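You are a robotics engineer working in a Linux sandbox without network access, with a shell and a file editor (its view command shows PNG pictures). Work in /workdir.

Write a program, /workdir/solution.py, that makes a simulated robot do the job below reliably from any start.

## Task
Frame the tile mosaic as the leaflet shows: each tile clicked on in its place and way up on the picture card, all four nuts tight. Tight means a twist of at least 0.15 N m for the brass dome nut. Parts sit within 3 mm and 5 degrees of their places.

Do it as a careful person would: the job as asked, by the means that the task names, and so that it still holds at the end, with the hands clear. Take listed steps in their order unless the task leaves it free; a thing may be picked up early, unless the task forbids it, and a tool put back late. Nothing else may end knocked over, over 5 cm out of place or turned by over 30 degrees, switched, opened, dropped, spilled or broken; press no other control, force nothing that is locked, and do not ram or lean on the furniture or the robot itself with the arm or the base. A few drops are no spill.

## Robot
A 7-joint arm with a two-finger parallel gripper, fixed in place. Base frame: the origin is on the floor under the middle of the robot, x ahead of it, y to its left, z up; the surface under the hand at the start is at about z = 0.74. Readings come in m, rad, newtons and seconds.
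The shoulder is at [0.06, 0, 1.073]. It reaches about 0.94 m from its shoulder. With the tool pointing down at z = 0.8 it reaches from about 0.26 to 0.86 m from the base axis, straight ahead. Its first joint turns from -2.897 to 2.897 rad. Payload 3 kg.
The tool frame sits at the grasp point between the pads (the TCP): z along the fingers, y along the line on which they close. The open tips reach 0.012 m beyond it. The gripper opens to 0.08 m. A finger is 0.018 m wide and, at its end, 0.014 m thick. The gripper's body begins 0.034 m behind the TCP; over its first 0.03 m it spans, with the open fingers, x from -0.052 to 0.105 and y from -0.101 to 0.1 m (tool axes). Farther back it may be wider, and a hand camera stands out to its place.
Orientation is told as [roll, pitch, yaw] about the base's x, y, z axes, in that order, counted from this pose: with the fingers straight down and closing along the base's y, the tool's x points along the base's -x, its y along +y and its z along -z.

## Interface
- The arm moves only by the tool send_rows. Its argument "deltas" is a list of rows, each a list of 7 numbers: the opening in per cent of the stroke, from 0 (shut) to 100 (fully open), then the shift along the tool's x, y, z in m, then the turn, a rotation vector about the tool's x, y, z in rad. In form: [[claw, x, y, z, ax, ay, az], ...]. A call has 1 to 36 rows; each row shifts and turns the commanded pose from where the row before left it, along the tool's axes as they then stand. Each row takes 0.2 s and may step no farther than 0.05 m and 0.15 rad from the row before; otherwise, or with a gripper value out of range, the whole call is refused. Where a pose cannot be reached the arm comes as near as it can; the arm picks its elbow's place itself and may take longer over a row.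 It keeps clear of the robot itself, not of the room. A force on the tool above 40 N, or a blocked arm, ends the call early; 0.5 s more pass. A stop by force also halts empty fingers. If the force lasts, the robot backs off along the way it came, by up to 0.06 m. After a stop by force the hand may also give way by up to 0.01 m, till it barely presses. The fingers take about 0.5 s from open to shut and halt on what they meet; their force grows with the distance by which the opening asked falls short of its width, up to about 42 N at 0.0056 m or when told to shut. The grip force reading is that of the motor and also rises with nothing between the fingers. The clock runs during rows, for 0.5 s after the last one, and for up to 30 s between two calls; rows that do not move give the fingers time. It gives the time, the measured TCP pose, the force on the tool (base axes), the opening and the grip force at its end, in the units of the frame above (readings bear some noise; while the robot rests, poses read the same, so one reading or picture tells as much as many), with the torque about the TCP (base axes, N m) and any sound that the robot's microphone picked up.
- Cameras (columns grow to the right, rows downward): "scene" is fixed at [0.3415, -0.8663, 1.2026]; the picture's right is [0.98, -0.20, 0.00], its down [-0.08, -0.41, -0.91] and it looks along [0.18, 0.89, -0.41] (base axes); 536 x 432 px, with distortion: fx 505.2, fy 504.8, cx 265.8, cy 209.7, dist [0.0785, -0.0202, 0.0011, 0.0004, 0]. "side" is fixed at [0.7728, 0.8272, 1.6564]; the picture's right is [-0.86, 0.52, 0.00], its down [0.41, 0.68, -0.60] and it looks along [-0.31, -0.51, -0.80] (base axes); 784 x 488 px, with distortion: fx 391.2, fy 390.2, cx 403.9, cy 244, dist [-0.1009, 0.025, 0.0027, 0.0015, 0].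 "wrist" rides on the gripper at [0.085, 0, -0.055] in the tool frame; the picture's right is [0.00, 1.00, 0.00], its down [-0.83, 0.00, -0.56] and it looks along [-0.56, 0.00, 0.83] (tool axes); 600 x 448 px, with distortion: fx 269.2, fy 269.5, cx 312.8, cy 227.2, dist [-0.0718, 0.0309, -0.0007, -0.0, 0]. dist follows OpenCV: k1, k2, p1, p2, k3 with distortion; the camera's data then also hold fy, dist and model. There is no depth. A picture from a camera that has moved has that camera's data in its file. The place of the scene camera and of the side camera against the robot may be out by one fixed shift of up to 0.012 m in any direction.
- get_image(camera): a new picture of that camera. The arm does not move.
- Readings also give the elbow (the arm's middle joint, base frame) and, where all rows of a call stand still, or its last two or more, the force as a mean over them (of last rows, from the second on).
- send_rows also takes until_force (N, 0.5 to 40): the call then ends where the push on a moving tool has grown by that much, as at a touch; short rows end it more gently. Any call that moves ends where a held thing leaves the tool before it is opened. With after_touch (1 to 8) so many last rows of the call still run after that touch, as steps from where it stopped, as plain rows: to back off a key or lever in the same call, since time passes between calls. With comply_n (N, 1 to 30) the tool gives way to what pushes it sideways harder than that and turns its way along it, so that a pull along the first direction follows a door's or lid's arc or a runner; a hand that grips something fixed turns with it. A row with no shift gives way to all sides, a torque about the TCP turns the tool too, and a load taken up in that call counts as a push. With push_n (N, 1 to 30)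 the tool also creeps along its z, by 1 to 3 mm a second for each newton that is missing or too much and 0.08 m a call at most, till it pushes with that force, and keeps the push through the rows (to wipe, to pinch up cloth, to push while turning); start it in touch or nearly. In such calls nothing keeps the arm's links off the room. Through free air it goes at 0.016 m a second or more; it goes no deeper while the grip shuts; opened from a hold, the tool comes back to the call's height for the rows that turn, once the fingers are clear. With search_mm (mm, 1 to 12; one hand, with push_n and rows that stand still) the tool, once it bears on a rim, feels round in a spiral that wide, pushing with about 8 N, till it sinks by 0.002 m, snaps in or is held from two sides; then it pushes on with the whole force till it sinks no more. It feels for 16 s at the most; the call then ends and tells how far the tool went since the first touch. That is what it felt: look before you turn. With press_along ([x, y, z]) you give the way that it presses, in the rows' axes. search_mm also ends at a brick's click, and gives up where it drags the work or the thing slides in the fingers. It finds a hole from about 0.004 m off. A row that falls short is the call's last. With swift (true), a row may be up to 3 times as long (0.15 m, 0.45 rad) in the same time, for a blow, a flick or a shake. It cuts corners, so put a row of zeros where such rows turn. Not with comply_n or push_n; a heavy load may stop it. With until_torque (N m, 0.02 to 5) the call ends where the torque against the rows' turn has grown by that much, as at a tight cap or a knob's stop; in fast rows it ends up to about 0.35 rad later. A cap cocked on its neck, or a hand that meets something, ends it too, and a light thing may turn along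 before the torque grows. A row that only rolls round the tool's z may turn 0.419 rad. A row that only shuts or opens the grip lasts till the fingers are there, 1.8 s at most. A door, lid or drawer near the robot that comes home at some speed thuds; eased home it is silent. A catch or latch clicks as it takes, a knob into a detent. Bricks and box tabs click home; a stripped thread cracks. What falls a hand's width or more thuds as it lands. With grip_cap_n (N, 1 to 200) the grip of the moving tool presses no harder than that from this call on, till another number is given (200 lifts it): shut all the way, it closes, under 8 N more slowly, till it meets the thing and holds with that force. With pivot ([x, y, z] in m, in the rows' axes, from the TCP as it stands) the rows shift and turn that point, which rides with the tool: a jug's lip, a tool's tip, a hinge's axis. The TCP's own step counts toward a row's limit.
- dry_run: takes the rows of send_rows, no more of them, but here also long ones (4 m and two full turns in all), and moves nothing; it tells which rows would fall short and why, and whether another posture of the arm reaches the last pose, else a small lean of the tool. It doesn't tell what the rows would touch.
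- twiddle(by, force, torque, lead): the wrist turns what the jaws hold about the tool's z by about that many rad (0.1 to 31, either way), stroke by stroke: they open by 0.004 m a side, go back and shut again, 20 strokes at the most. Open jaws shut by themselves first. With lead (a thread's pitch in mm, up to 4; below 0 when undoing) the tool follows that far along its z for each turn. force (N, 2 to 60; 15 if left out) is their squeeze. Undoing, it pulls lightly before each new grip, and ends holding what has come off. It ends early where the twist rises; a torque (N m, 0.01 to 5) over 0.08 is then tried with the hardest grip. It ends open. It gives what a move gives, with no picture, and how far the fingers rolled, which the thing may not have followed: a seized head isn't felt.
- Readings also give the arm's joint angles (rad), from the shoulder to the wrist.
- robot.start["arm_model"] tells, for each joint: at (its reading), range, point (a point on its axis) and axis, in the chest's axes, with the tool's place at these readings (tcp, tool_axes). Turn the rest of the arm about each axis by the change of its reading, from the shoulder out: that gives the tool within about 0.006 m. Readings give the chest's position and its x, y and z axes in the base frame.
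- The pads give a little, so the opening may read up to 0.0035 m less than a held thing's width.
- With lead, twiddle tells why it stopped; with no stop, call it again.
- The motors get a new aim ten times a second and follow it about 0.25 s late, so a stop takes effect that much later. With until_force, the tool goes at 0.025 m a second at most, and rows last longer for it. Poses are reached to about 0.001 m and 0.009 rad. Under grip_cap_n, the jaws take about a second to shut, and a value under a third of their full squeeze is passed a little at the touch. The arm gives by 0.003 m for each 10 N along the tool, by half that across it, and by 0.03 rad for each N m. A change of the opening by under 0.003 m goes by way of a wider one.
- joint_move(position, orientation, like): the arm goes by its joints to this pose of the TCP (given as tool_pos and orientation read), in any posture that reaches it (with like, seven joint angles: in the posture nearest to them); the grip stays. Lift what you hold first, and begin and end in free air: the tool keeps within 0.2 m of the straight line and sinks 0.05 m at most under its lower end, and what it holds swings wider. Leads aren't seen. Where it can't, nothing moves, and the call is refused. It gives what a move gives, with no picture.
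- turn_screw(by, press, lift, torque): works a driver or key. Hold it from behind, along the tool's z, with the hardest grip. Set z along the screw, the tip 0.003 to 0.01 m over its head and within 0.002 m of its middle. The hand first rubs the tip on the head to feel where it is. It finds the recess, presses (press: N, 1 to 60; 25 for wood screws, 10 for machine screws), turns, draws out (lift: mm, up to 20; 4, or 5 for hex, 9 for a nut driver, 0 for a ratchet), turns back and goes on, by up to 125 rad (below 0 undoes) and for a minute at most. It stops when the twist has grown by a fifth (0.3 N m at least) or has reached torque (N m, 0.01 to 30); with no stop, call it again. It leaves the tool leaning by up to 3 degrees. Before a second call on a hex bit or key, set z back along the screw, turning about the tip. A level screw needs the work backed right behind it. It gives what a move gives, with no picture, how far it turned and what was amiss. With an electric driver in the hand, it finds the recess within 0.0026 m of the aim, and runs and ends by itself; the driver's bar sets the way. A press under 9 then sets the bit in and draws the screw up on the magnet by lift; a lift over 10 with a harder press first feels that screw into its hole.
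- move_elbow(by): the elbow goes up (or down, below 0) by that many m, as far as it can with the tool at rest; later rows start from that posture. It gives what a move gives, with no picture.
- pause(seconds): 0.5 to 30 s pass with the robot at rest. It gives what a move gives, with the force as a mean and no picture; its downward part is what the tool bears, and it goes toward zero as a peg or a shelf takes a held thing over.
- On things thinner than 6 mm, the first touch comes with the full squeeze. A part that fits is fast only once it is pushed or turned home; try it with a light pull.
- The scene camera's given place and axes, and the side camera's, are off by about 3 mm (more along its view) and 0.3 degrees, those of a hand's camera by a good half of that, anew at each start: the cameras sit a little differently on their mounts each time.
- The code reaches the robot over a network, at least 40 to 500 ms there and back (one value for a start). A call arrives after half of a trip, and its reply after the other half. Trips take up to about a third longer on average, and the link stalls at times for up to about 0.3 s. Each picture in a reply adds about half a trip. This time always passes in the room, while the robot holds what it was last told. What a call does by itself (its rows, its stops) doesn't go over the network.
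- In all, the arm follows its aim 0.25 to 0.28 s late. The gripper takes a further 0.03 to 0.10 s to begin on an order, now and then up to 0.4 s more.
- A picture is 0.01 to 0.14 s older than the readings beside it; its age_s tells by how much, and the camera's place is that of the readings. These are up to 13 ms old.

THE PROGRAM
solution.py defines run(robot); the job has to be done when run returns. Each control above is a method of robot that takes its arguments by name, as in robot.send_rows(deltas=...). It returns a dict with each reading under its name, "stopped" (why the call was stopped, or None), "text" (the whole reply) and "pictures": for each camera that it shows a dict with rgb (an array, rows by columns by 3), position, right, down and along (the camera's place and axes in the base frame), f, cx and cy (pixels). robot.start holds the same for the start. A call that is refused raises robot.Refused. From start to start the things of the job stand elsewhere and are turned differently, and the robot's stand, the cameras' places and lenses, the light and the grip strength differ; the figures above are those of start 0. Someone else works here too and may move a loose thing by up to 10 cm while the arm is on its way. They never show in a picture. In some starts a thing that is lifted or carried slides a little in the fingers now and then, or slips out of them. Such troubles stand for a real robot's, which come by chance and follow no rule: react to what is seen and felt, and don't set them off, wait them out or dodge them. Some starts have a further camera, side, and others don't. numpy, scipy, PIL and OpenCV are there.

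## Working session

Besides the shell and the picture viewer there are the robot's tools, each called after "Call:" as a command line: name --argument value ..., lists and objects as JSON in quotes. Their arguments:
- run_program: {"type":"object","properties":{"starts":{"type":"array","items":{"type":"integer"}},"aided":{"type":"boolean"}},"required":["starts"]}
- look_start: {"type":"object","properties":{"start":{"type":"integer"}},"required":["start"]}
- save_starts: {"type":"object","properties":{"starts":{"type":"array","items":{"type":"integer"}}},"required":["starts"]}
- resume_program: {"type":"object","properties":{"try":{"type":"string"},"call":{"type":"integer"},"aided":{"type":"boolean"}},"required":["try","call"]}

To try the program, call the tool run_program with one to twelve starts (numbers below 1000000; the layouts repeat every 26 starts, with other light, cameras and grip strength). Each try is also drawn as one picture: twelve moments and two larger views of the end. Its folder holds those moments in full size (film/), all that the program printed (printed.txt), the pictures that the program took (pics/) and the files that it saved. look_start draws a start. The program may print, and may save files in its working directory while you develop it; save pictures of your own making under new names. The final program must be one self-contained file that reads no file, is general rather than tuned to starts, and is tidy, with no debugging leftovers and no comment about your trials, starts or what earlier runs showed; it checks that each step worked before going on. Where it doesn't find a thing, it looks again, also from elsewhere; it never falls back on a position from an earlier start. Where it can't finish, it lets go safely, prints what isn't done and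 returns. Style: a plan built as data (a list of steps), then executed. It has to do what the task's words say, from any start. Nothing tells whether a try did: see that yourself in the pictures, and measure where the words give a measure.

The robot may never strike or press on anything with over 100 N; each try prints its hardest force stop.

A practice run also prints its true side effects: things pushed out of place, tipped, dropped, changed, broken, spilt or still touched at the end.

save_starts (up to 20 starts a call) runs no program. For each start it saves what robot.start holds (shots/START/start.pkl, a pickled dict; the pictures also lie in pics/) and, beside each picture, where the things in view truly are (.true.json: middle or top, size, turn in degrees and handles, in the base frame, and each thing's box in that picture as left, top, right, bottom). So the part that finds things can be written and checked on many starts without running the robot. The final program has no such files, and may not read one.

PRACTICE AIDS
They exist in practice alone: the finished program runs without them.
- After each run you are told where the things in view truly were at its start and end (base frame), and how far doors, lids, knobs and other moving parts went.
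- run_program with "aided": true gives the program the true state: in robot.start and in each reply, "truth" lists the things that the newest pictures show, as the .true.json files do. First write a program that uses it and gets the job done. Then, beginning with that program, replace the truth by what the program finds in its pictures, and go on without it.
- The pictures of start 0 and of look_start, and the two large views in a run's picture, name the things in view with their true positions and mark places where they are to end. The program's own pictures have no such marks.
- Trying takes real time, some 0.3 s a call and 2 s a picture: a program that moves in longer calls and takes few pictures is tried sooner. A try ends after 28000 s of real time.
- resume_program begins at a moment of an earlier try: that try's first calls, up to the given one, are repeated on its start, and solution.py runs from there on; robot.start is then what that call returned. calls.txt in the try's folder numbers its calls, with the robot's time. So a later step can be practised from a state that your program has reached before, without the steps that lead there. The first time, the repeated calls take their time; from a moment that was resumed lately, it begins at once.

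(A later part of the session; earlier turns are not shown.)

```bash
cd /workdir && ls src runs && wc -l src/*.py
```

```text
runs:
003_start0
004_start0
005_start0
006_start0
007_start1
007_start15
007_start17
007_start18
007_start2
007_start5
008_start0
009_start26
009_start27
010_start28
010_start29
010_start30
010_start31
010_start33
010_start35
010_start37
010_start40
010_start41
010_start44
010_start46
010_start49
011_start26

src:
a_base.py
b_view.py
c_spot.py
d_arm.py
e_bench.py
f_grasp.py
g_job.py
h_plan.py
z_dev.py
  245 src/a_base.py
  205 src/b_view.py
  202 src/c_spot.py
  131 src/d_arm.py
  121 src/e_bench.py
  130 src/f_grasp.py
  326 src/g_job.py
   46 src/h_plan.py
   37 src/z_dev.py
 1443 total
```

```bash
cd /workdir && cat src/a_base.py src/d_arm.py
```

```text
"""Frame the tile mosaic: click the tiles on as the picture card shows, lay the rails, tighten the nuts.

All seeing is done with the wrist camera. Things are spotted in top-down resamplings of its pictures and then
measured by fitting their edges. Poses are 4 x 4 matrices; a part's origin is the middle of its underside.
"""
import itertools
from dataclasses import dataclass

import cv2
import numpy as np
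from scipy.optimize import linear_sum_assignment
from scipy.spatial.transform import Rotation


# ---------------------------------------------------------------- geometry

def pose(position=(0, 0, 0), turn=(0, 0, 0)):
    """Pose from a position and a rotation vector or matrix."""
    result = np.eye(4)
    result[:3, :3] = turn if np.ndim(turn) == 2 else Rotation.from_rotvec(turn).as_matrix()
    result[:3, 3] = position
    return result


def flat_pose(x, y, z, yaw=0.0):
    return pose((x, y, z), (0, 0, yaw))


def nudge(change):
    return pose(change[:3], change[3:6])


def raised(frame, height):
    return pose((0, 0, height)) @ frame


def inverse(frame):
    return pose(-frame[:3, :3].T @ frame[:3, 3], frame[:3, :3].T)


def apply(frame, points):
    return np.asarray(points) @ frame[:3, :3].T + frame[:3, 3]


def turn_of(frame):
    return Rotation.from_matrix(frame[:3, :3]).as_rotvec()


def yaw_of(frame):
    return np.arctan2(frame[1, 0], frame[0, 0])


def tilt_of(frame):
    return np.arccos(np.clip(frame[2, 2], -1, 1))


def wrap(angle, period=2 * np.pi):
    return (angle + period / 2) % period - period / 2


def apart(a, b):
    """Horizontal distance between two poses."""
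    return np.hypot(*(a[:2, 3] - b[:2, 3]))


def unit(vectors):
    return vectors / (np.linalg.norm(vectors, axis=-1, keepdims=True) + 1e-12)


def lattice(*axes):
    """All combinations of the values given for each coordinate, one to a row."""
    return np.stack(np.meshgrid(*axes, indexing="ij"), -1).reshape(-1, len(axes))


def span(half, step):
    """Values a step apart from -half to half, with zero among them."""
    count = int(round(half / step))
    return np.arange(-count, count + 1) * step


# ---------------------------------------------------------------- the robot

SHOULDER = np.array([0.06, 0.0, 1.073])
ARM_FOLDED, ARM_LENGTH = 0.17, 0.7194       # shoulder to wrist
WRIST_BACK, WRIST_ASIDE = 0.207, 0.088
ROLL_RANGE = (-2.07, 3.64)          # of the hand about its axis, from where the camera faces the arm
TOOL_DOWN = np.diag([-1.0, 1.0, -1.0])
STROKE = 0.08
TIP, FINGER_WIDTH, FINGER_THICKNESS = 0.012, 0.018, 0.014
GIVE = np.array([0.00015, 0.00015, 0.0003])     # m per N
CAMERA_TILT = 0.597
CAMERA = pose((0.085, 0, -0.055), (0, -CAMERA_TILT, 0)) @ pose(turn=(0, 0, np.pi / 2))
HAND = np.vstack([lattice([-0.035, 0.035], [-0.102, -0.05, 0, 0.05, 0.102], [-0.034, -0.11]),
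                  lattice([-0.052, 0.07, 0.105], [-0.03, 0, 0.03], [-0.034, -0.08])])


# ---------------------------------------------------------------- the kit

TABLE_GUESS = 0.74
BOARD_SIZE = (0.39, 0.192, 0.012)
PITCH, STUD_SIDE, SEAT_HEIGHT, STUD_TOP = 0.066, 0.024, 0.018, 0.024
STUDS = [(PITCH * (column - 2), PITCH * (0.5 - row)) for row in range(2) for column in range(5)]
BOLT_X, BOLT_Y, BOLT_TOP = 0.184, 0.085, 0.041
BOLTS = [(-BOLT_X, -BOLT_Y), (BOLT_X, BOLT_Y), (BOLT_X, -BOLT_Y), (-BOLT_X, BOLT_Y)]
TILE_SIDE, TILE_HEIGHT = 0.05, 0.012
RAIL_WIDTH, RAIL_HEIGHT, HOLE_RADIUS = 0.022, 0.02, 0.004
NUT_PROFILE = [(0.0108, 0.0), (0.0108, 0.008), (0.0098, 0.0108), (0.0075, 0.0131), (0.004, 0.0146), (0.0, 0.015)]


def prism_edges(profile, width, step):
    """Samples on the edges of an anticlockwise (x, z) profile drawn out along y.

    Each holds a point, its tangent and the normals of the two faces that meet there.
    """
    corners = [np.array([x, 0, z]) for x, z in profile]
    across = np.array([0, 1.0, 0])
    samples = []

    def add(start, end, normal, other):
        length = np.linalg.norm(end - start)
        for share in np.linspace(0.002 / length, 1 - 0.002 / length, max(2, int(length / step))):
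            samples.append([start + share * (end - start), unit(end - start), normal, other])

    for before, here, after in zip(np.roll(corners, 1, 0), corners, np.roll(corners, -1, 0)):
        normal, previous = np.cross(across, unit(after - here)), np.cross(across, unit(here - before))
        for side in (-across, across):
            add(here + side * width / 2, after + side * width / 2, normal, side)
        if previous @ (after - here) < 0:
            add(here - across * width / 2, here + across * width / 2, normal, previous)
    return np.array(samples)


def block_edges(size, step):
    x, z = size[0] / 2, size[2]
    return prism_edges([(-x, 0), (x, 0), (x, z), (-x, z)], size[1], step)


def hole_edges(x, z, up):
    angles = np.linspace(0, 2 * np.pi, 16, endpoint=False)
    return np.array([[(x + HOLE_RADIUS * np.cos(a), HOLE_RADIUS * np.sin(a), z), (-np.sin(a), np.cos(a), 0),
                      (0, 0, up), (0, 0, -up)] for a in angles])


def moved_edges(frame, edges):
    moved = edges @ frame[:3, :3].T
    moved[:, 0] += frame[:3, 3]
    return moved


@dataclass(eq=False)
class Kind:
    """A kind of part: its outer size, its solid as (centre, size) blocks, and its edges (None if it is round)."""
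    name: str
    size: tuple
    blocks: list
    edges: np.ndarray
    grip_depths: tuple      # how far below its top the finger tips may take it, the best first
    count: int


def rail_kind(name, length, laps_low):
    end, step, half = length / 2, length / 2 - RAIL_WIDTH, RAIL_HEIGHT / 2
    profile = [(-end, 0), (end, 0), (end, half), (step, half), (step, RAIL_HEIGHT), (-step, RAIL_HEIGHT),
               (-step, half), (-end, half)]
    holes = [hole_edges(x, z, up) for x in (RAIL_WIDTH / 2 - end, end - RAIL_WIDTH / 2)
             for z, up in ((half, 1), (0, -1))]
    edges = np.vstack([prism_edges(profile, RAIL_WIDTH, 0.005)] + holes)
    if not laps_low:
        edges = moved_edges(pose((0, 0, RAIL_HEIGHT), (np.pi, 0, 0)), edges)
    blocks = [((0, 0, half), (2 * step, RAIL_WIDTH, RAIL_HEIGHT)),
              ((0, 0, half / 2 if laps_low else 1.5 * half), (length, RAIL_WIDTH, half))]
    return Kind(name, (length, RAIL_WIDTH, RAIL_HEIGHT), blocks, edges, (0.011, 0.007), 2)


TILE_SIZE = (TILE_SIDE, TILE_SIDE, TILE_HEIGHT)
TILE = Kind("tile", TILE_SIZE, [((0, 0, TILE_HEIGHT / 2), TILE_SIZE)], block_edges(TILE_SIZE, 0.003), (0.008,), 10)
LONG_RAIL = rail_kind("long rail", BOARD_SIZE[0], laps_low=True)
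SHORT_RAIL = rail_kind("short rail", BOARD_SIZE[1], laps_low=False)
RAILS = (LONG_RAIL, SHORT_RAIL)
NUT = Kind("nut", (0.022, 0.022, 0.015), [((0, 0, 0.007), (0.02, 0.02, 0.014))], None, (0.012,), 4)
NUT_SKIN = np.array([(r * np.cos(a), r * np.sin(a), z) for r, z in NUT_PROFILE
                     for a in np.linspace(0, 2 * np.pi, 72, endpoint=False)])
KINDS = (LONG_RAIL, SHORT_RAIL, TILE, NUT)
BOARD_EDGES = block_edges(BOARD_SIZE, 0.008)
STUD_EDGES = block_edges((STUD_SIDE, STUD_SIDE, STUD_TOP - SEAT_HEIGHT), 0.004)


@dataclass(eq=False)
class Part:
    """A part, its pose, how well a picture bore that out and, for a tile, its cell on the card."""
    kind: Kind
    pose: np.ndarray
    quality: float = 1.0
    cell: int = None

    def moved(self, frame):
        return Part(self.kind, frame @ self.pose, self.quality, self.cell)

    def footprint(self, margin=0.0):
        """Points spread over its underside, made wider by the margin."""
        halves = np.array(self.kind.size[:2]) / 2 + margin
        return apply(self.pose, lattice(*(np.linspace(-half, half, int(half / 0.005) + 2) for half in halves), [0]))

    def solid(self):
        return [(self.pose @ pose(centre), np.array(size) / 2) for centre, size in self.kind.blocks]

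    def middle(self):
        return apply(self.pose, (0, 0, self.kind.size[2] / 2))


@dataclass(eq=False)
class Place:
    """Where a part belongs, in the board's frame, and how far above that it first meets its stud or bolts."""
    name: str
    kind: Kind
    seat: np.ndarray
    lead: float
    cell: int = None

    def takes(self, part):
        return part.kind is self.kind and part.cell == self.cell


def distance_to(solid, points):
    """Distance of each point from the nearest of the (pose, half size) blocks."""
    nearest = np.full(np.shape(points)[:-1], 1.0)
    for frame, half in solid:
        outside = np.maximum(np.abs(apply(inverse(frame), points)) - half, 0)
        nearest = np.minimum(nearest, np.linalg.norm(outside, axis=-1))
    return nearest


def hidden_by(solid, eye, points):
    """Which of the points lie behind one of the blocks, as seen from the eye."""
    hidden = np.zeros(len(points), bool)
    for frame, half in solid:
        local = inverse(frame)
        start = apply(local, eye)
        way = apply(local, points) - start + 1e-12
        low, high = (0.0004 - half - start) / way, (half - 0.0004 - start) / way
        enter, leave = np.minimum(low, high).max(1), np.maximum(low, high).min(1)
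        hidden |= (enter < leave) & (enter < 1) & (leave > 0)
    return hidden


# ---------------------------------------------------------------- the arm

class Trouble(Exception):
    """Something went wrong that a fresh attempt may mend."""


def hand_pose(position, yaw, lean=0.0, bank=0.0):
    """A pose of the tool. At yaw 0 the camera is on the side of -x; a lean swings the fingers toward its side."""
    return pose(position, Rotation.from_euler("xyz", (bank, lean, yaw)).as_matrix() @ TOOL_DOWN)


def hand_angles(tool):
    """Yaw, lean and bank of a pose of the tool."""
    return Rotation.from_matrix(tool[:3, :3] @ TOOL_DOWN).as_euler("xyz")[::-1].copy()


def bearing(point):
    return np.arctan2(point[1] - SHOULDER[1], point[0] - SHOULDER[0])


def unwound(roll):
    middle = np.mean(ROLL_RANGE)
    return middle + wrap(roll - middle)


def roll_of(tool):
    return unwound(hand_angles(tool)[0] - bearing(tool[:3, 3]))


def reach_left(tool):
    """How much of the arm's length the pose leaves to spare; below 0 also where the wrist cannot roll that far."""
    x, y, z = apply(inverse(tool), SHOULDER) + (0, 0, WRIST_BACK)
    stretch = np.hypot(z, np.hypot(x, y) - WRIST_ASIDE)
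    roll = unwound(np.arctan2(y, x))
    if not ROLL_RANGE[0] + 0.15 < roll < ROLL_RANGE[1] - 0.15:
        return -1.0
    return min(ARM_LENGTH - stretch, stretch - ARM_FOLDED)


def in_reach(tool, spare=0.007):
    return reach_left(tool) > spare


def route(start, goal, step=0.04):
    """Poses along the straight line to the goal; the wrist rolls the way round that its range allows."""
    first, last = (np.r_[end[:3, 3], roll_of(end), hand_angles(end)[1:]] for end in (start, goal))
    count = max(np.linalg.norm(last[:3] - first[:3]) / step, np.linalg.norm(last[3:] - first[3:]) / 0.12)
    return [hand_pose(state[:3], state[3] + bearing(state), *state[4:])
            for state in np.linspace(first, last, int(count) + 2)[1:]]


class Arm:
    """Motions of the hand. Each is planned from the pose last read, which takes up what the joints' friction left."""

    def __init__(self, robot):
        self.robot = robot
        self.reading = robot.start
        self.claw = 100.0
        self.sounds = []

    @property
    def tool(self):
        return hand_pose(self.reading["tool_pos"], *self.reading["orientation"][::-1])

    @property
    def width(self):
        return self.reading["width"]

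    @property
    def force(self):
        return np.array(self.reading.get("mean force", self.reading["force"]))

    def call(self, control, **arguments):
        """Run one of the robot's controls; returns why it stopped early, if it did."""
        try:
            self.reading = getattr(self.robot, control)(**arguments)
        except self.robot.Refused as refusal:
            raise Trouble(f"the robot refused a move ({refusal})") from None
        self.sounds += [sound for sound in ("snap", "pop", "crack") if sound in str(self.reading.get("heard"))]
        return self.reading["stopped"]

    def still(self, count):
        return [[self.claw, 0, 0, 0, 0, 0, 0]] * count

    def follow(self, poses, rest=0, **options):
        """Pass through the poses, then rest for some rows; returns why it stopped early, if it did."""
        rows = []
        for here, there in zip([self.tool, *poses], poses):
            change = inverse(here) @ there
            count = int(max(np.linalg.norm(change[:3, 3]) / 0.048, np.linalg.norm(turn_of(change)) / 0.145)) + 1
            shift, turn = change[:3, 3] / count, turn_of(change) / count
            rows += [[self.claw, *(shift @ pose(turn=k * turn)[:3, :3]).tolist(), *turn.tolist()] for k in range(count)]
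        rows += self.still(rest)
        for first in range(0, len(rows), 36):
            stopped = self.call("send_rows", deltas=rows[first:first + 36], **options)
            if stopped:
                return stopped
        return None

    def move(self, *goals, rest=2, step=0.04):
        """Go through free air to one goal after the other."""
        poses = []
        for start, goal in zip([self.tool, *goals], goals):
            poses += poses[-1:] + route(start, goal, step)
        stopped = self.follow(poses, rest)
        miss = inverse(self.tool) @ goals[-1]
        if stopped or np.linalg.norm(miss[:3, 3]) > 0.012 or np.linalg.norm(turn_of(miss)) > 0.06:
            raise Trouble(f"the arm fell short ({stopped or 'out of reach'})")

    def settle(self, goal, within=0.0005):
        """Go to a pose nearby and correct the hand's place until it is there."""
        for _ in range(4):
            self.move(goal, step=0.02)
            if apart(self.tool, goal) < within and abs(wrap(yaw_of(self.tool) - yaw_of(goal))) < 8 * within:
                return

    def sink(self, depth, step, force):
        """Go straight down until the push grows by the force; tells whether it met something."""
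        return bool(self.follow(route(self.tool, raised(self.tool, -depth), step), until_force=force))

    def rise(self, height, step=0.01):
        self.move(raised(self.tool, height), rest=0, step=step)

    def set_jaws(self, opening, **options):
        self.claw = float(np.clip(100 * opening / STROKE, 0, 100))
        self.call("send_rows", deltas=self.still(1), **options)

    def picture(self):
        return self.robot.get_image(camera="wrist")["pictures"]["wrist"]
```

```bash
cd /workdir && cat src/g_job.py src/h_plan.py src/z_dev.py
```

```text
# ---------------------------------------------------------------- the job

SIGHT = unit(np.array([0, -0.15, 1]))       # the camera's ray midway between the picture's top and the fingers
IN_HAND = {TILE: (0.002, 0.0002, 0.002, 0.002, 0.05, 0.003), NUT: (0.002, 0.0002, 0.002, 0, 0, 0),
           SHORT_RAIL: (0.002, 0.0002, 0.002, 0.002, 0.05, 0.01), LONG_RAIL: (0.001, 0.0002, 0.002, 0.002, 0.05, 0.01)}
NUT_TORQUE = 0.22


class Job:
    """The steps of the plan. Each checks its own result and raises Trouble where that is not as it should be."""

    def __init__(self, robot):
        self.arm, self.eye = Arm(robot), Eye()
        self.bench = None
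        self.held = None        # the part in the hand, with its pose in the tool's frame
        self.unsure = set()     # places of tiles that are not known to be clicked on

    # ------------------------------------------------------------ getting about and looking

    def travel(self, goal):
        """Go to a pose above the parts, by a way that keeps the hand and its load clear of the stands."""
        start = self.arm.tool
        load = np.vstack([HAND, self.held.footprint()]) if self.held else HAND
        ways = [[goal]]
        for back, up in ((0.06, 0), (0.12, 0), (0.12, 0.1), (0.2, 0.2)) if self.bench else ():
            shift = pose(self.bench.frame[:3, :3] @ (0, -back, up))
            ways += [[shift @ start, goal], [shift @ goal, goal], [shift @ start, shift @ goal, goal]]

        def clearance(way):
            poses = [step for a, b in zip([start, *way], way) for step in route(a, b)]
            if not all(in_reach(via) for via in way[:-1]):
                return -1.0
            return min(0.015, self.bench.stand_clearance(np.vstack([apply(step, load) for step in poses])))

        self.arm.move(*(max(ways, key=clearance) if self.bench else ways[0]), rest=3)

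    def look(self, tool=None):
        if tool is not None:
            self.travel(tool)
        return self.eye.view(self.arm.picture(), self.arm.reading)

    def viewpoint(self, target, distance, yaw, steepest=0.5):
        """The pose from which the camera looks at the target as steeply as reach and room allow, or None."""
        for lean in np.arange(steepest, -0.7, -0.1):
            turned = hand_pose((0, 0, 0), yaw, lean)
            tool = pose(target - apply(turned @ CAMERA, distance * SIGHT)) @ turned
            if (in_reach(tool, 0.02) and apply(tool, HAND)[:, 2].min() > TABLE_GUESS + 0.12
                    and (not self.bench or self.bench.stand_clearance(apply(tool, HAND)) > 0.03)):
                return tool
        return None

    def looks(self, *aims):
        """A view from each of the viewpoints that can be had, taken only as it is asked for."""
        for aim in aims:
            tool = self.viewpoint(*aim)
            if tool is not None:
                yield self.look(tool)

    def spot_aim(self, x, y, distance, roll=0.0, steepest=0.5, z=0.0):
        """What viewpoint takes, for a point given in the bench's frame."""
        target = apply(self.bench.frame, (x, y, z))
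        return target, distance, bearing(target) + roll, steepest

    # ------------------------------------------------------------ getting to know the table

    def find_board(self):
        first = 0.7 * bearing(self.arm.tool[:3, 3])
        aims = [((SHOULDER[0] + r * np.cos(angle), r * np.sin(angle), TABLE_GUESS), 0.49, angle, 0.35)
                for r in (0.53, 0.68) for angle in (first, 0.7, 0.0, -0.7, -1.4, 1.4)]
        for view in self.looks(*aims):
            board = spot_board(view)
            if board is not None:
                bench = Bench(board)
                if bench.measure_board([view], (0.006, 0.006, 0.006, 0, 0, 0.03), (0.006, 0.004, 0.003, 0.0015, 0.001)) > 0.55:
                    self.bench = Bench(bench.board)
                    return
        raise Trouble("the board is nowhere to be seen")

    def calibrate(self):
        """Find the camera's true mount and the board's pose together, from views all round the board."""
        bench = self.bench
        views = list(self.looks(self.spot_aim(0, -0.02, 0.24, np.pi, 0.35), self.spot_aim(0, -0.02, 0.26, np.pi / 2, 0.1),
                                self.spot_aim(0, -0.02, 0.24, 0, 0.1), self.spot_aim(0, 0, 0.3, 0, -0.4)))
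        change, support = fit_edges(views, bench.board_edges(),
                                    lambda x, view: inverse(view.tool @ CAMERA @ nudge(x[6:])) @ bench.board @ nudge(x),
                                    [0.004] * 3 + [0.0003, 0.0003, 0.01] + [0.002] * 3 + [0.004] * 3,
                                    (0.005, 0.003, 0.002, 0.0015, 0.001, 0.001))
        if len(views) < 3 or support < 0.6:
            raise Trouble("the views of the board do not agree")
        self.eye.mount = CAMERA @ nudge(change[6:])
        self.bench = Bench(bench.board @ nudge(change))
        self.bench.map_table(views)

    def read_picture_card(self):
        ahead = yaw_of(self.bench.frame) + np.pi / 2
        aims = [(apply(self.bench.frame, (x, 0.2, 0.09)), distance, ahead, lean)
                for distance, lean in ((0.3, -0.45), (0.36, -0.25)) for x in (0.19, 0.3, 0.05, -0.2)]
        for view in self.looks(*aims):
            cells = read_card(view)
            if cells:
                self.bench.matcher = TileMatcher(cells)
                return
        raise Trouble("the picture card cannot be read")

    def survey(self):
        """Find all loose parts anew; while some are lacking, look from further places."""
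        bench = self.bench
        side = 1 if apply(inverse(bench.frame), self.arm.tool[:3, 3])[0] > 0 else -1
        views = list(self.looks(*(self.spot_aim(side * x, y, 0.45) for x, y in ((0.44, 0), (0, -0.12), (-0.44, 0)))))
        bench.loose = []
        bench.map_table(views)
        bench.take_stock(views)
        further = self.looks(*(self.spot_aim(side * x, y, 0.36, roll, 0.3) for roll in (1.3, -1.3)
                               for x, y in ((-0.42, -0.08), (0, -0.1), (0.42, -0.08))))
        while any(bench.lacking(kind) for kind in KINDS) and (view := next(further, None)):
            bench.take_stock([view])

    # ------------------------------------------------------------ taking and laying down

    def reach_down(self, part, grasp):
        """Look closely at the part, for it may have been moved, and set the open fingers down as the grasp says."""
        arm, bench = self.arm, self.bench
        others = [other for other in bench.loose if other is not part and apart(other.pose, part.pose) < 0.3]
        views = []
        arm.claw = 100.0
        if part.kind in RAILS:
            across = min((yaw_of(part.pose) + side * np.pi / 2 for side in (1, -1)),
                         key=lambda yaw: abs(wrap(yaw - bearing(part.middle()))))
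            views += self.looks((part.middle(), 0.07 + part.kind.size[0] / 2, across, 0.4))
        views.append(self.look(raised(grasp.tool, HOVER)))
        found = measure(views, part, others=others, reaches=(0.007, 0.004, 0.002, 0.001))
        if measure(views[-1:], found, others=others, reaches=(0.001,)).quality < 0.5 or (
                part.kind is TILE and bench.matcher.contradicts(views[-1], found)):
            bench.loose = []
            raise Trouble(f"the {part.kind.name} does not lie as it did")
        tool = found.pose @ inverse(part.pose) @ grasp.tool
        part.pose = found.pose
        arm.claw = 100 * grasp.opening / STROKE
        arm.settle(raised(tool, 0.024), within=0.001)
        if arm.sink(arm.tool[2, 3] - tool[2, 3], 0.003, 6):
            bench.loose = []
            raise Trouble(f"a finger met something beside the {part.kind.name}")

    def rake(self, part, grasp):
        """Draw the part along the table with the sides of the fingers."""
        arm = self.arm
        self.reach_down(part, grasp)
        blocked = arm.follow(route(arm.tool, pose(grasp.stroke) @ arm.tool, 0.004), until_force=8)
        self.bench.loose = []
        arm.move(pose(-0.003 * unit(grasp.stroke)) @ arm.tool, raised(arm.tool, HOVER), step=0.02)
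        if blocked:
            raise Trouble(f"the {part.kind.name} does not slide")

    def take(self, part, grasp):
        """Grip the part and lift it."""
        arm, bench = self.arm, self.bench
        self.reach_down(part, grasp)
        arm.set_jaws(0)
        if abs(arm.width - part.kind.size[1] + 0.001) > 0.003:
            bench.loose = []
            raise Trouble(f"the jaws shut to {arm.width:.3f} m, not on the {part.kind.name}")
        bench.loose.remove(part)
        self.held = Part(part.kind, self.centred(part), cell=part.cell)
        arm.move(raised(arm.tool, 0.01), raised(arm.tool, CARRY), rest=0, step=0.015)

    def centred(self, part):
        """The pose, in the tool's frame, that the part has once the jaws have drawn it to their middle."""
        tool = self.arm.tool
        level = flat_pose(*tool[:3, 3], hand_angles(tool)[0])
        lying = inverse(level) @ part.pose
        yaw = yaw_of(lying) - wrap(yaw_of(lying), np.pi / 2) * (part.kind is not NUT)
        return inverse(tool) @ level @ flat_pose(lying[0, 3], 0, lying[2, 3], yaw)

    def look_at_held(self, tool):
        """Go there and measure how the part sits in the jaws, for it may have slid. Returns the view."""
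        view = self.look(tool)
        held = self.held
        jaws = pose(held.pose[:3, 3])
        change, support = fit_edges([view], held.kind.edges,
                                    lambda x, view: inverse(self.eye.mount) @ jaws @ nudge(x) @ inverse(jaws) @ held.pose,
                                    IN_HAND[held.kind], (0.003, 0.002, 0.001, 0.0005),
                                    Part(held.kind, np.eye(4)).solid() if held.kind in RAILS else ())
        print("held", held.kind.name, change * 1e3, round(support, 2))
        if support < 0.4:
            raise Trouble(f"the {held.kind.name} does not sit in the jaws as it should")
        self.held = held.moved(jaws @ nudge(change) @ inverse(jaws))
        return view

    def ease(self):
        """Give way to the force on the hand, so that nothing springs when the jaws open."""
        for _ in range(3):
            self.arm.follow([], rest=3)
            if np.linalg.norm(self.arm.force) < 2.5:
                return
            self.arm.follow([pose(self.arm.force * GIVE) @ self.arm.tool])

    def let_go(self):
        """Open the jaws as far as there is room, and draw them up clear of everything."""
        arm = self.arm
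        self.ease()
        roomy = finger_room(self.bench.solid(), arm.tool, arm.width + 0.012) > 0.002
        arm.set_jaws(arm.width + (0.012 if roomy else SNUG))
        self.held = None
        arm.move(raised(arm.tool, 0.016), raised(arm.tool, HOVER), rest=3, step=0.01)

    def lay_aside(self):
        """Lay the held part on a free place where it can be taken upright."""
        arm, bench = self.arm, self.bench
        laid = spot_to_lay(bench, self.held, arm.tool)
        if laid is None:
            raise Trouble(f"there is no room to lay the {self.held.kind.name} down")
        self.look_at_held(raised(laid @ inverse(self.held.pose), CARRY))
        held = self.held
        arm.move(raised(laid @ inverse(held.pose), 0.008), step=0.02)
        arm.sink(0.016, 0.0012, 3)
        self.let_go()
        bench.loose.append(Part(held.kind, laid, cell=held.cell))

    # ------------------------------------------------------------ fitting

    def bring(self, place):
        """Take a part for the place, by way of a nearer spot if need be. Returns the seat that suits the grip."""
        bench = self.bench
        for _ in range(4):
            if not any(place.takes(part) for part in bench.loose):
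                self.survey()
            parts = [part for part in bench.loose if place.takes(part)]
            if not parts:
                raise Trouble(f"no {place.kind.name} for it is to be found")
            options = ([(grasp, part) for part in parts if (grasp := grasp_to_fit(bench, part, place, self.arm.tool))]
                       or [(grasp, part) for part in parts if (grasp := grasp_to_fetch(bench, part))]
                       or [(grasp, part) for part in parts if (grasp := way_to_rake(bench, part))])
            if not options:
                bench.loose = []
                raise Trouble(f"the {place.kind.name} cannot be gripped where it lies")
            grasp, part = min(options, key=lambda pair: pair[0].cost + apart(pair[1].pose, bench.board @ place.seat))
            print("grasp", place.name, grasp.seat is not None, round(grasp.cost, 2), grasp.tool[:3, 3], hand_angles(grasp.tool), grasp.opening)
            if grasp.stroke is not None:
                self.rake(part, grasp)
                continue
            self.take(part, grasp)
            if grasp.seat is not None:
                return grasp.seat
            self.lay_aside()
        raise Trouble(f"no grip on the {place.kind.name} serves to fit it")

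    def set_on(self, place, seat):
        """Carry the held part over its place, line it up by sight and lower it until it bears."""
        arm, bench = self.arm, self.bench
        view = self.look_at_held(raised(bench.board @ seat @ inverse(self.held.pose), CARRY - seat[2, 3]))
        support = bench.measure_board([view], held=self.held.moved(view.tool))
        print("board", round(support, 2), (inverse(bench.frame) @ bench.board)[:3, 3] * 1e3, yaw_of(inverse(bench.frame) @ bench.board) * 1e3)
        if support < 0.4:
            raise Trouble("the board does not show as it should")
        goal = bench.board @ seat @ inverse(self.held.pose)
        if np.abs(hand_angles(goal)[1:]).max() > 0.12:
            raise Trouble(f"the {place.kind.name} has turned in the jaws")
        arm.settle(raised(goal, place.lead + 0.003))
        for attempt in range(3):
            arm.sink(arm.tool[2, 3] - goal[2, 3] + 0.003, 0.001, 6)
            print("left", (arm.tool[:3, 3] - goal[:3, 3]) * 1e3)
            if arm.tool[2, 3] - goal[2, 3] < 0.0018:
                return
            if attempt == 0:
                self.ease()
            else:
                arm.follow([], rest=3, push_n=6, search_mm=4)
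                if arm.tool[2, 3] - goal[2, 3] < 0.0018:
                    return
        raise Trouble(f"the {place.kind.name} does not go down into its place")

    def confirm(self, place, seat):
        """Check by sight that the part sits in its place, and note it there."""
        bench = self.bench
        view = self.look()
        others = [part.moved(bench.board) for part in bench.fitted.values()]
        bench.fitted[place] = Part(place.kind, seat, cell=place.cell)
        bench.measure_board([view])
        found = measure([view], bench.fitted[place].moved(bench.board), (0.001, 0.001, 0.001, 0.01, 0.01, 0.01), others)
        miss = inverse(bench.board @ seat) @ found.pose
        print("confirm", place.name, round(found.quality, 2), miss[:3, 3] * 1e3, turn_of(miss) * 1e3)
        if found.quality < 0.4 or np.linalg.norm(miss[:3, 3]) > 0.003 or np.linalg.norm(turn_of(miss)) > 0.06:
            del bench.fitted[place]
            raise Trouble(f"the {place.kind.name} does not sit right")

    def click_on(self, place):
        seat = self.bring(place)
        self.arm.sounds.clear()
        self.set_on(place, seat)
        if "snap" not in self.arm.sounds:
            self.arm.follow([], rest=5, push_n=10)
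        self.let_go()
        print("sounds", self.arm.sounds)
        self.confirm(place, seat)

    def lay_rail(self, place):
        seat = self.bring(place)
        self.set_on(place, seat)
        self.let_go()
        self.confirm(place, seat)

    def screw_on(self, place):
        arm = self.arm
        seat = self.bring(place)
        self.set_on(Place(place.name, NUT, place.seat, 0.003), raised(seat, 0.006))
        self.held = None
        for _ in range(4):
            stopped = arm.call("twiddle", by=20, force=15, torque=NUT_TORQUE, lead=1.0)
            if stopped:
                break
        arm.move(raised(arm.tool, HOVER), rest=3, step=0.02)
        self.confirm(place, seat)

    def recover(self):
        """Come back to a state from which any step can begin: the hand empty and above the parts."""
        arm = self.arm
        if self.held and abs(arm.width - self.held.kind.size[1]) > 0.005:
            self.held = None
        if not self.held and arm.claw == 0:
            arm.set_jaws(arm.width + 0.006)
        if self.bench and arm.tool[2, 3] < self.bench.frame[2, 3] + HOVER:
            arm.rise(self.bench.frame[2, 3] + HOVER + 0.012 - arm.tool[2, 3])
        if self.held:
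            self.lay_aside()


# ---------------------------------------------------------------- the plan

ATTEMPTS = 4


def build_plan():
    """The steps in the leaflet's order, each as (what it does, the method of Job, its arguments)."""
    rail_z, nut_z = BOARD_SIZE[2], BOARD_SIZE[2] + RAIL_HEIGHT
    # Every other tile of the bottom row goes first, so that the fingers have room beside as many as may be.
    tiles = [Place(f"tile {cell % 5 + 1} of the {'bottom' if cell > 4 else 'top'} row", TILE,
                   flat_pose(*STUDS[cell], SEAT_HEIGHT), STUD_TOP - SEAT_HEIGHT, cell)
             for cell in (0, 1, 2, 3, 4, 5, 7, 9, 6, 8)]
    rails = [Place(f"the {name} rail", LONG_RAIL, flat_pose(0, y, rail_z), BOLT_TOP - rail_z)
             for name, y in (("top", BOLT_Y), ("bottom", -BOLT_Y))]
    rails += [Place(f"the {name} rail", SHORT_RAIL, flat_pose(x, 0, rail_z, np.pi / 2), BOLT_TOP - rail_z - RAIL_HEIGHT / 2)
              for name, x in (("left", -BOLT_X), ("right", BOLT_X))]
    nuts = [Place(f"the {'top' if y > 0 else 'bottom'} {'right' if x > 0 else 'left'} nut", NUT,
                  flat_pose(x, y, nut_z), BOLT_TOP - nut_z) for x, y in BOLTS]
    return [("find the board", Job.find_board, ()),
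            ("calibrate the camera", Job.calibrate, ()),
            ("read the picture card", Job.read_picture_card, ()),
            ("find the parts", Job.survey, ()),
            *[(f"click on {place.name}", Job.click_on, (place,)) for place in tiles],
            *[(f"lay {place.name}", Job.lay_rail, (place,)) for place in rails],
            *[(f"screw on {place.name}", Job.screw_on, (place,)) for place in nuts]]


def attempt(job, step):
    """Carry out one step, starting it afresh after trouble; tells whether it got done."""
    what, action, arguments = step
    for _ in range(ATTEMPTS):
        try:
            job.recover()
            action(job, *arguments)
            return True
        except Trouble as trouble:
            print(f"! {what}: {trouble}")
    return False


def run(robot):
    job, plan = Job(robot), build_plan()
    while plan and attempt(job, plan[0]):
        plan.pop(0)
    job.recover()
    print("! Not done: " + "; ".join(what for what, _, _ in plan) if plan else "! The mosaic is framed.")


# ================= dev hooks
import sys, pickle, time, traceback
np.set_printoptions(precision=4, suppress=True, linewidth=220)
_LOG = []
def _short(k, a):
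    d = dict(a)
    if 'deltas' in d:
        r = np.array(d.pop('deltas')); d['n'] = len(r); d['claw'] = round(r[-1, 0] * .8, 1); d['sum'] = np.round(r[:, 1:4].sum(0) * 1e3, 1)
    return k[:4] + ' ' + ' '.join(f'{x}={y}' for x, y in d.items())
class Rec:
    def __init__(s, robot):
        s.r = robot; s.start = robot.start; s.Refused = robot.Refused; s.n = 0
        _LOG.append(('start', {}, s.strip(robot.start)))
    def strip(s, r):
        r = dict(r); r['pictures'] = {k: {a: b for a, b in v.items() if a != 'rgb'} for k, v in r.get('pictures', {}).items()}; return r
    def __getattr__(s, k):
        def f(**a):
            l = getattr(s.r, k)(**a); s.n += 1
            _LOG.append((k, a, s.strip(l)))
            if 'tool_pos' in l:
                ex = {k: v for k, v in l.items() if k not in ['stopped', 'text', 't', 'tool_pos', 'orientation', 'force', 'moment', 'width', 'grip_force', 'joint angles', 'elbow', "joints allow a turn about the tool's z of", 'chest position', 'chest axes', 'pictures', 'truth', 'arm_model', 'stops so far', 'mean force'] and not k.startswith('stopped')}
                print(f'  [{s.n}]', _short(k, a), '| t', l['t'], l['tool_pos'], l['orientation'], 'F', l.get('mean force', l['force']), 'M', l['moment'], 'w', l['width'], (l['stopped'] or '')[:90], ex or '')
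            else: print(f'  [{s.n}]', k)
            return l
        return f
def devrun(robot, fn):
    out = sys.stdout; sys.stdout = open('log.txt', 'w'); t = time.time()
    try: fn(Rec(robot))
    except Exception: traceback.print_exc(file=sys.stdout); out.write(traceback.format_exc()[-600:])
    finally:
        print('real', time.time() - t); sys.stdout.close(); sys.stdout = out; pickle.dump(_LOG, open('rec.pkl', 'wb'))
        for line in open('log.txt'):
            if line.startswith('!'): out.write(line[:200])
_run = run
def run(robot): devrun(robot, _run)
```

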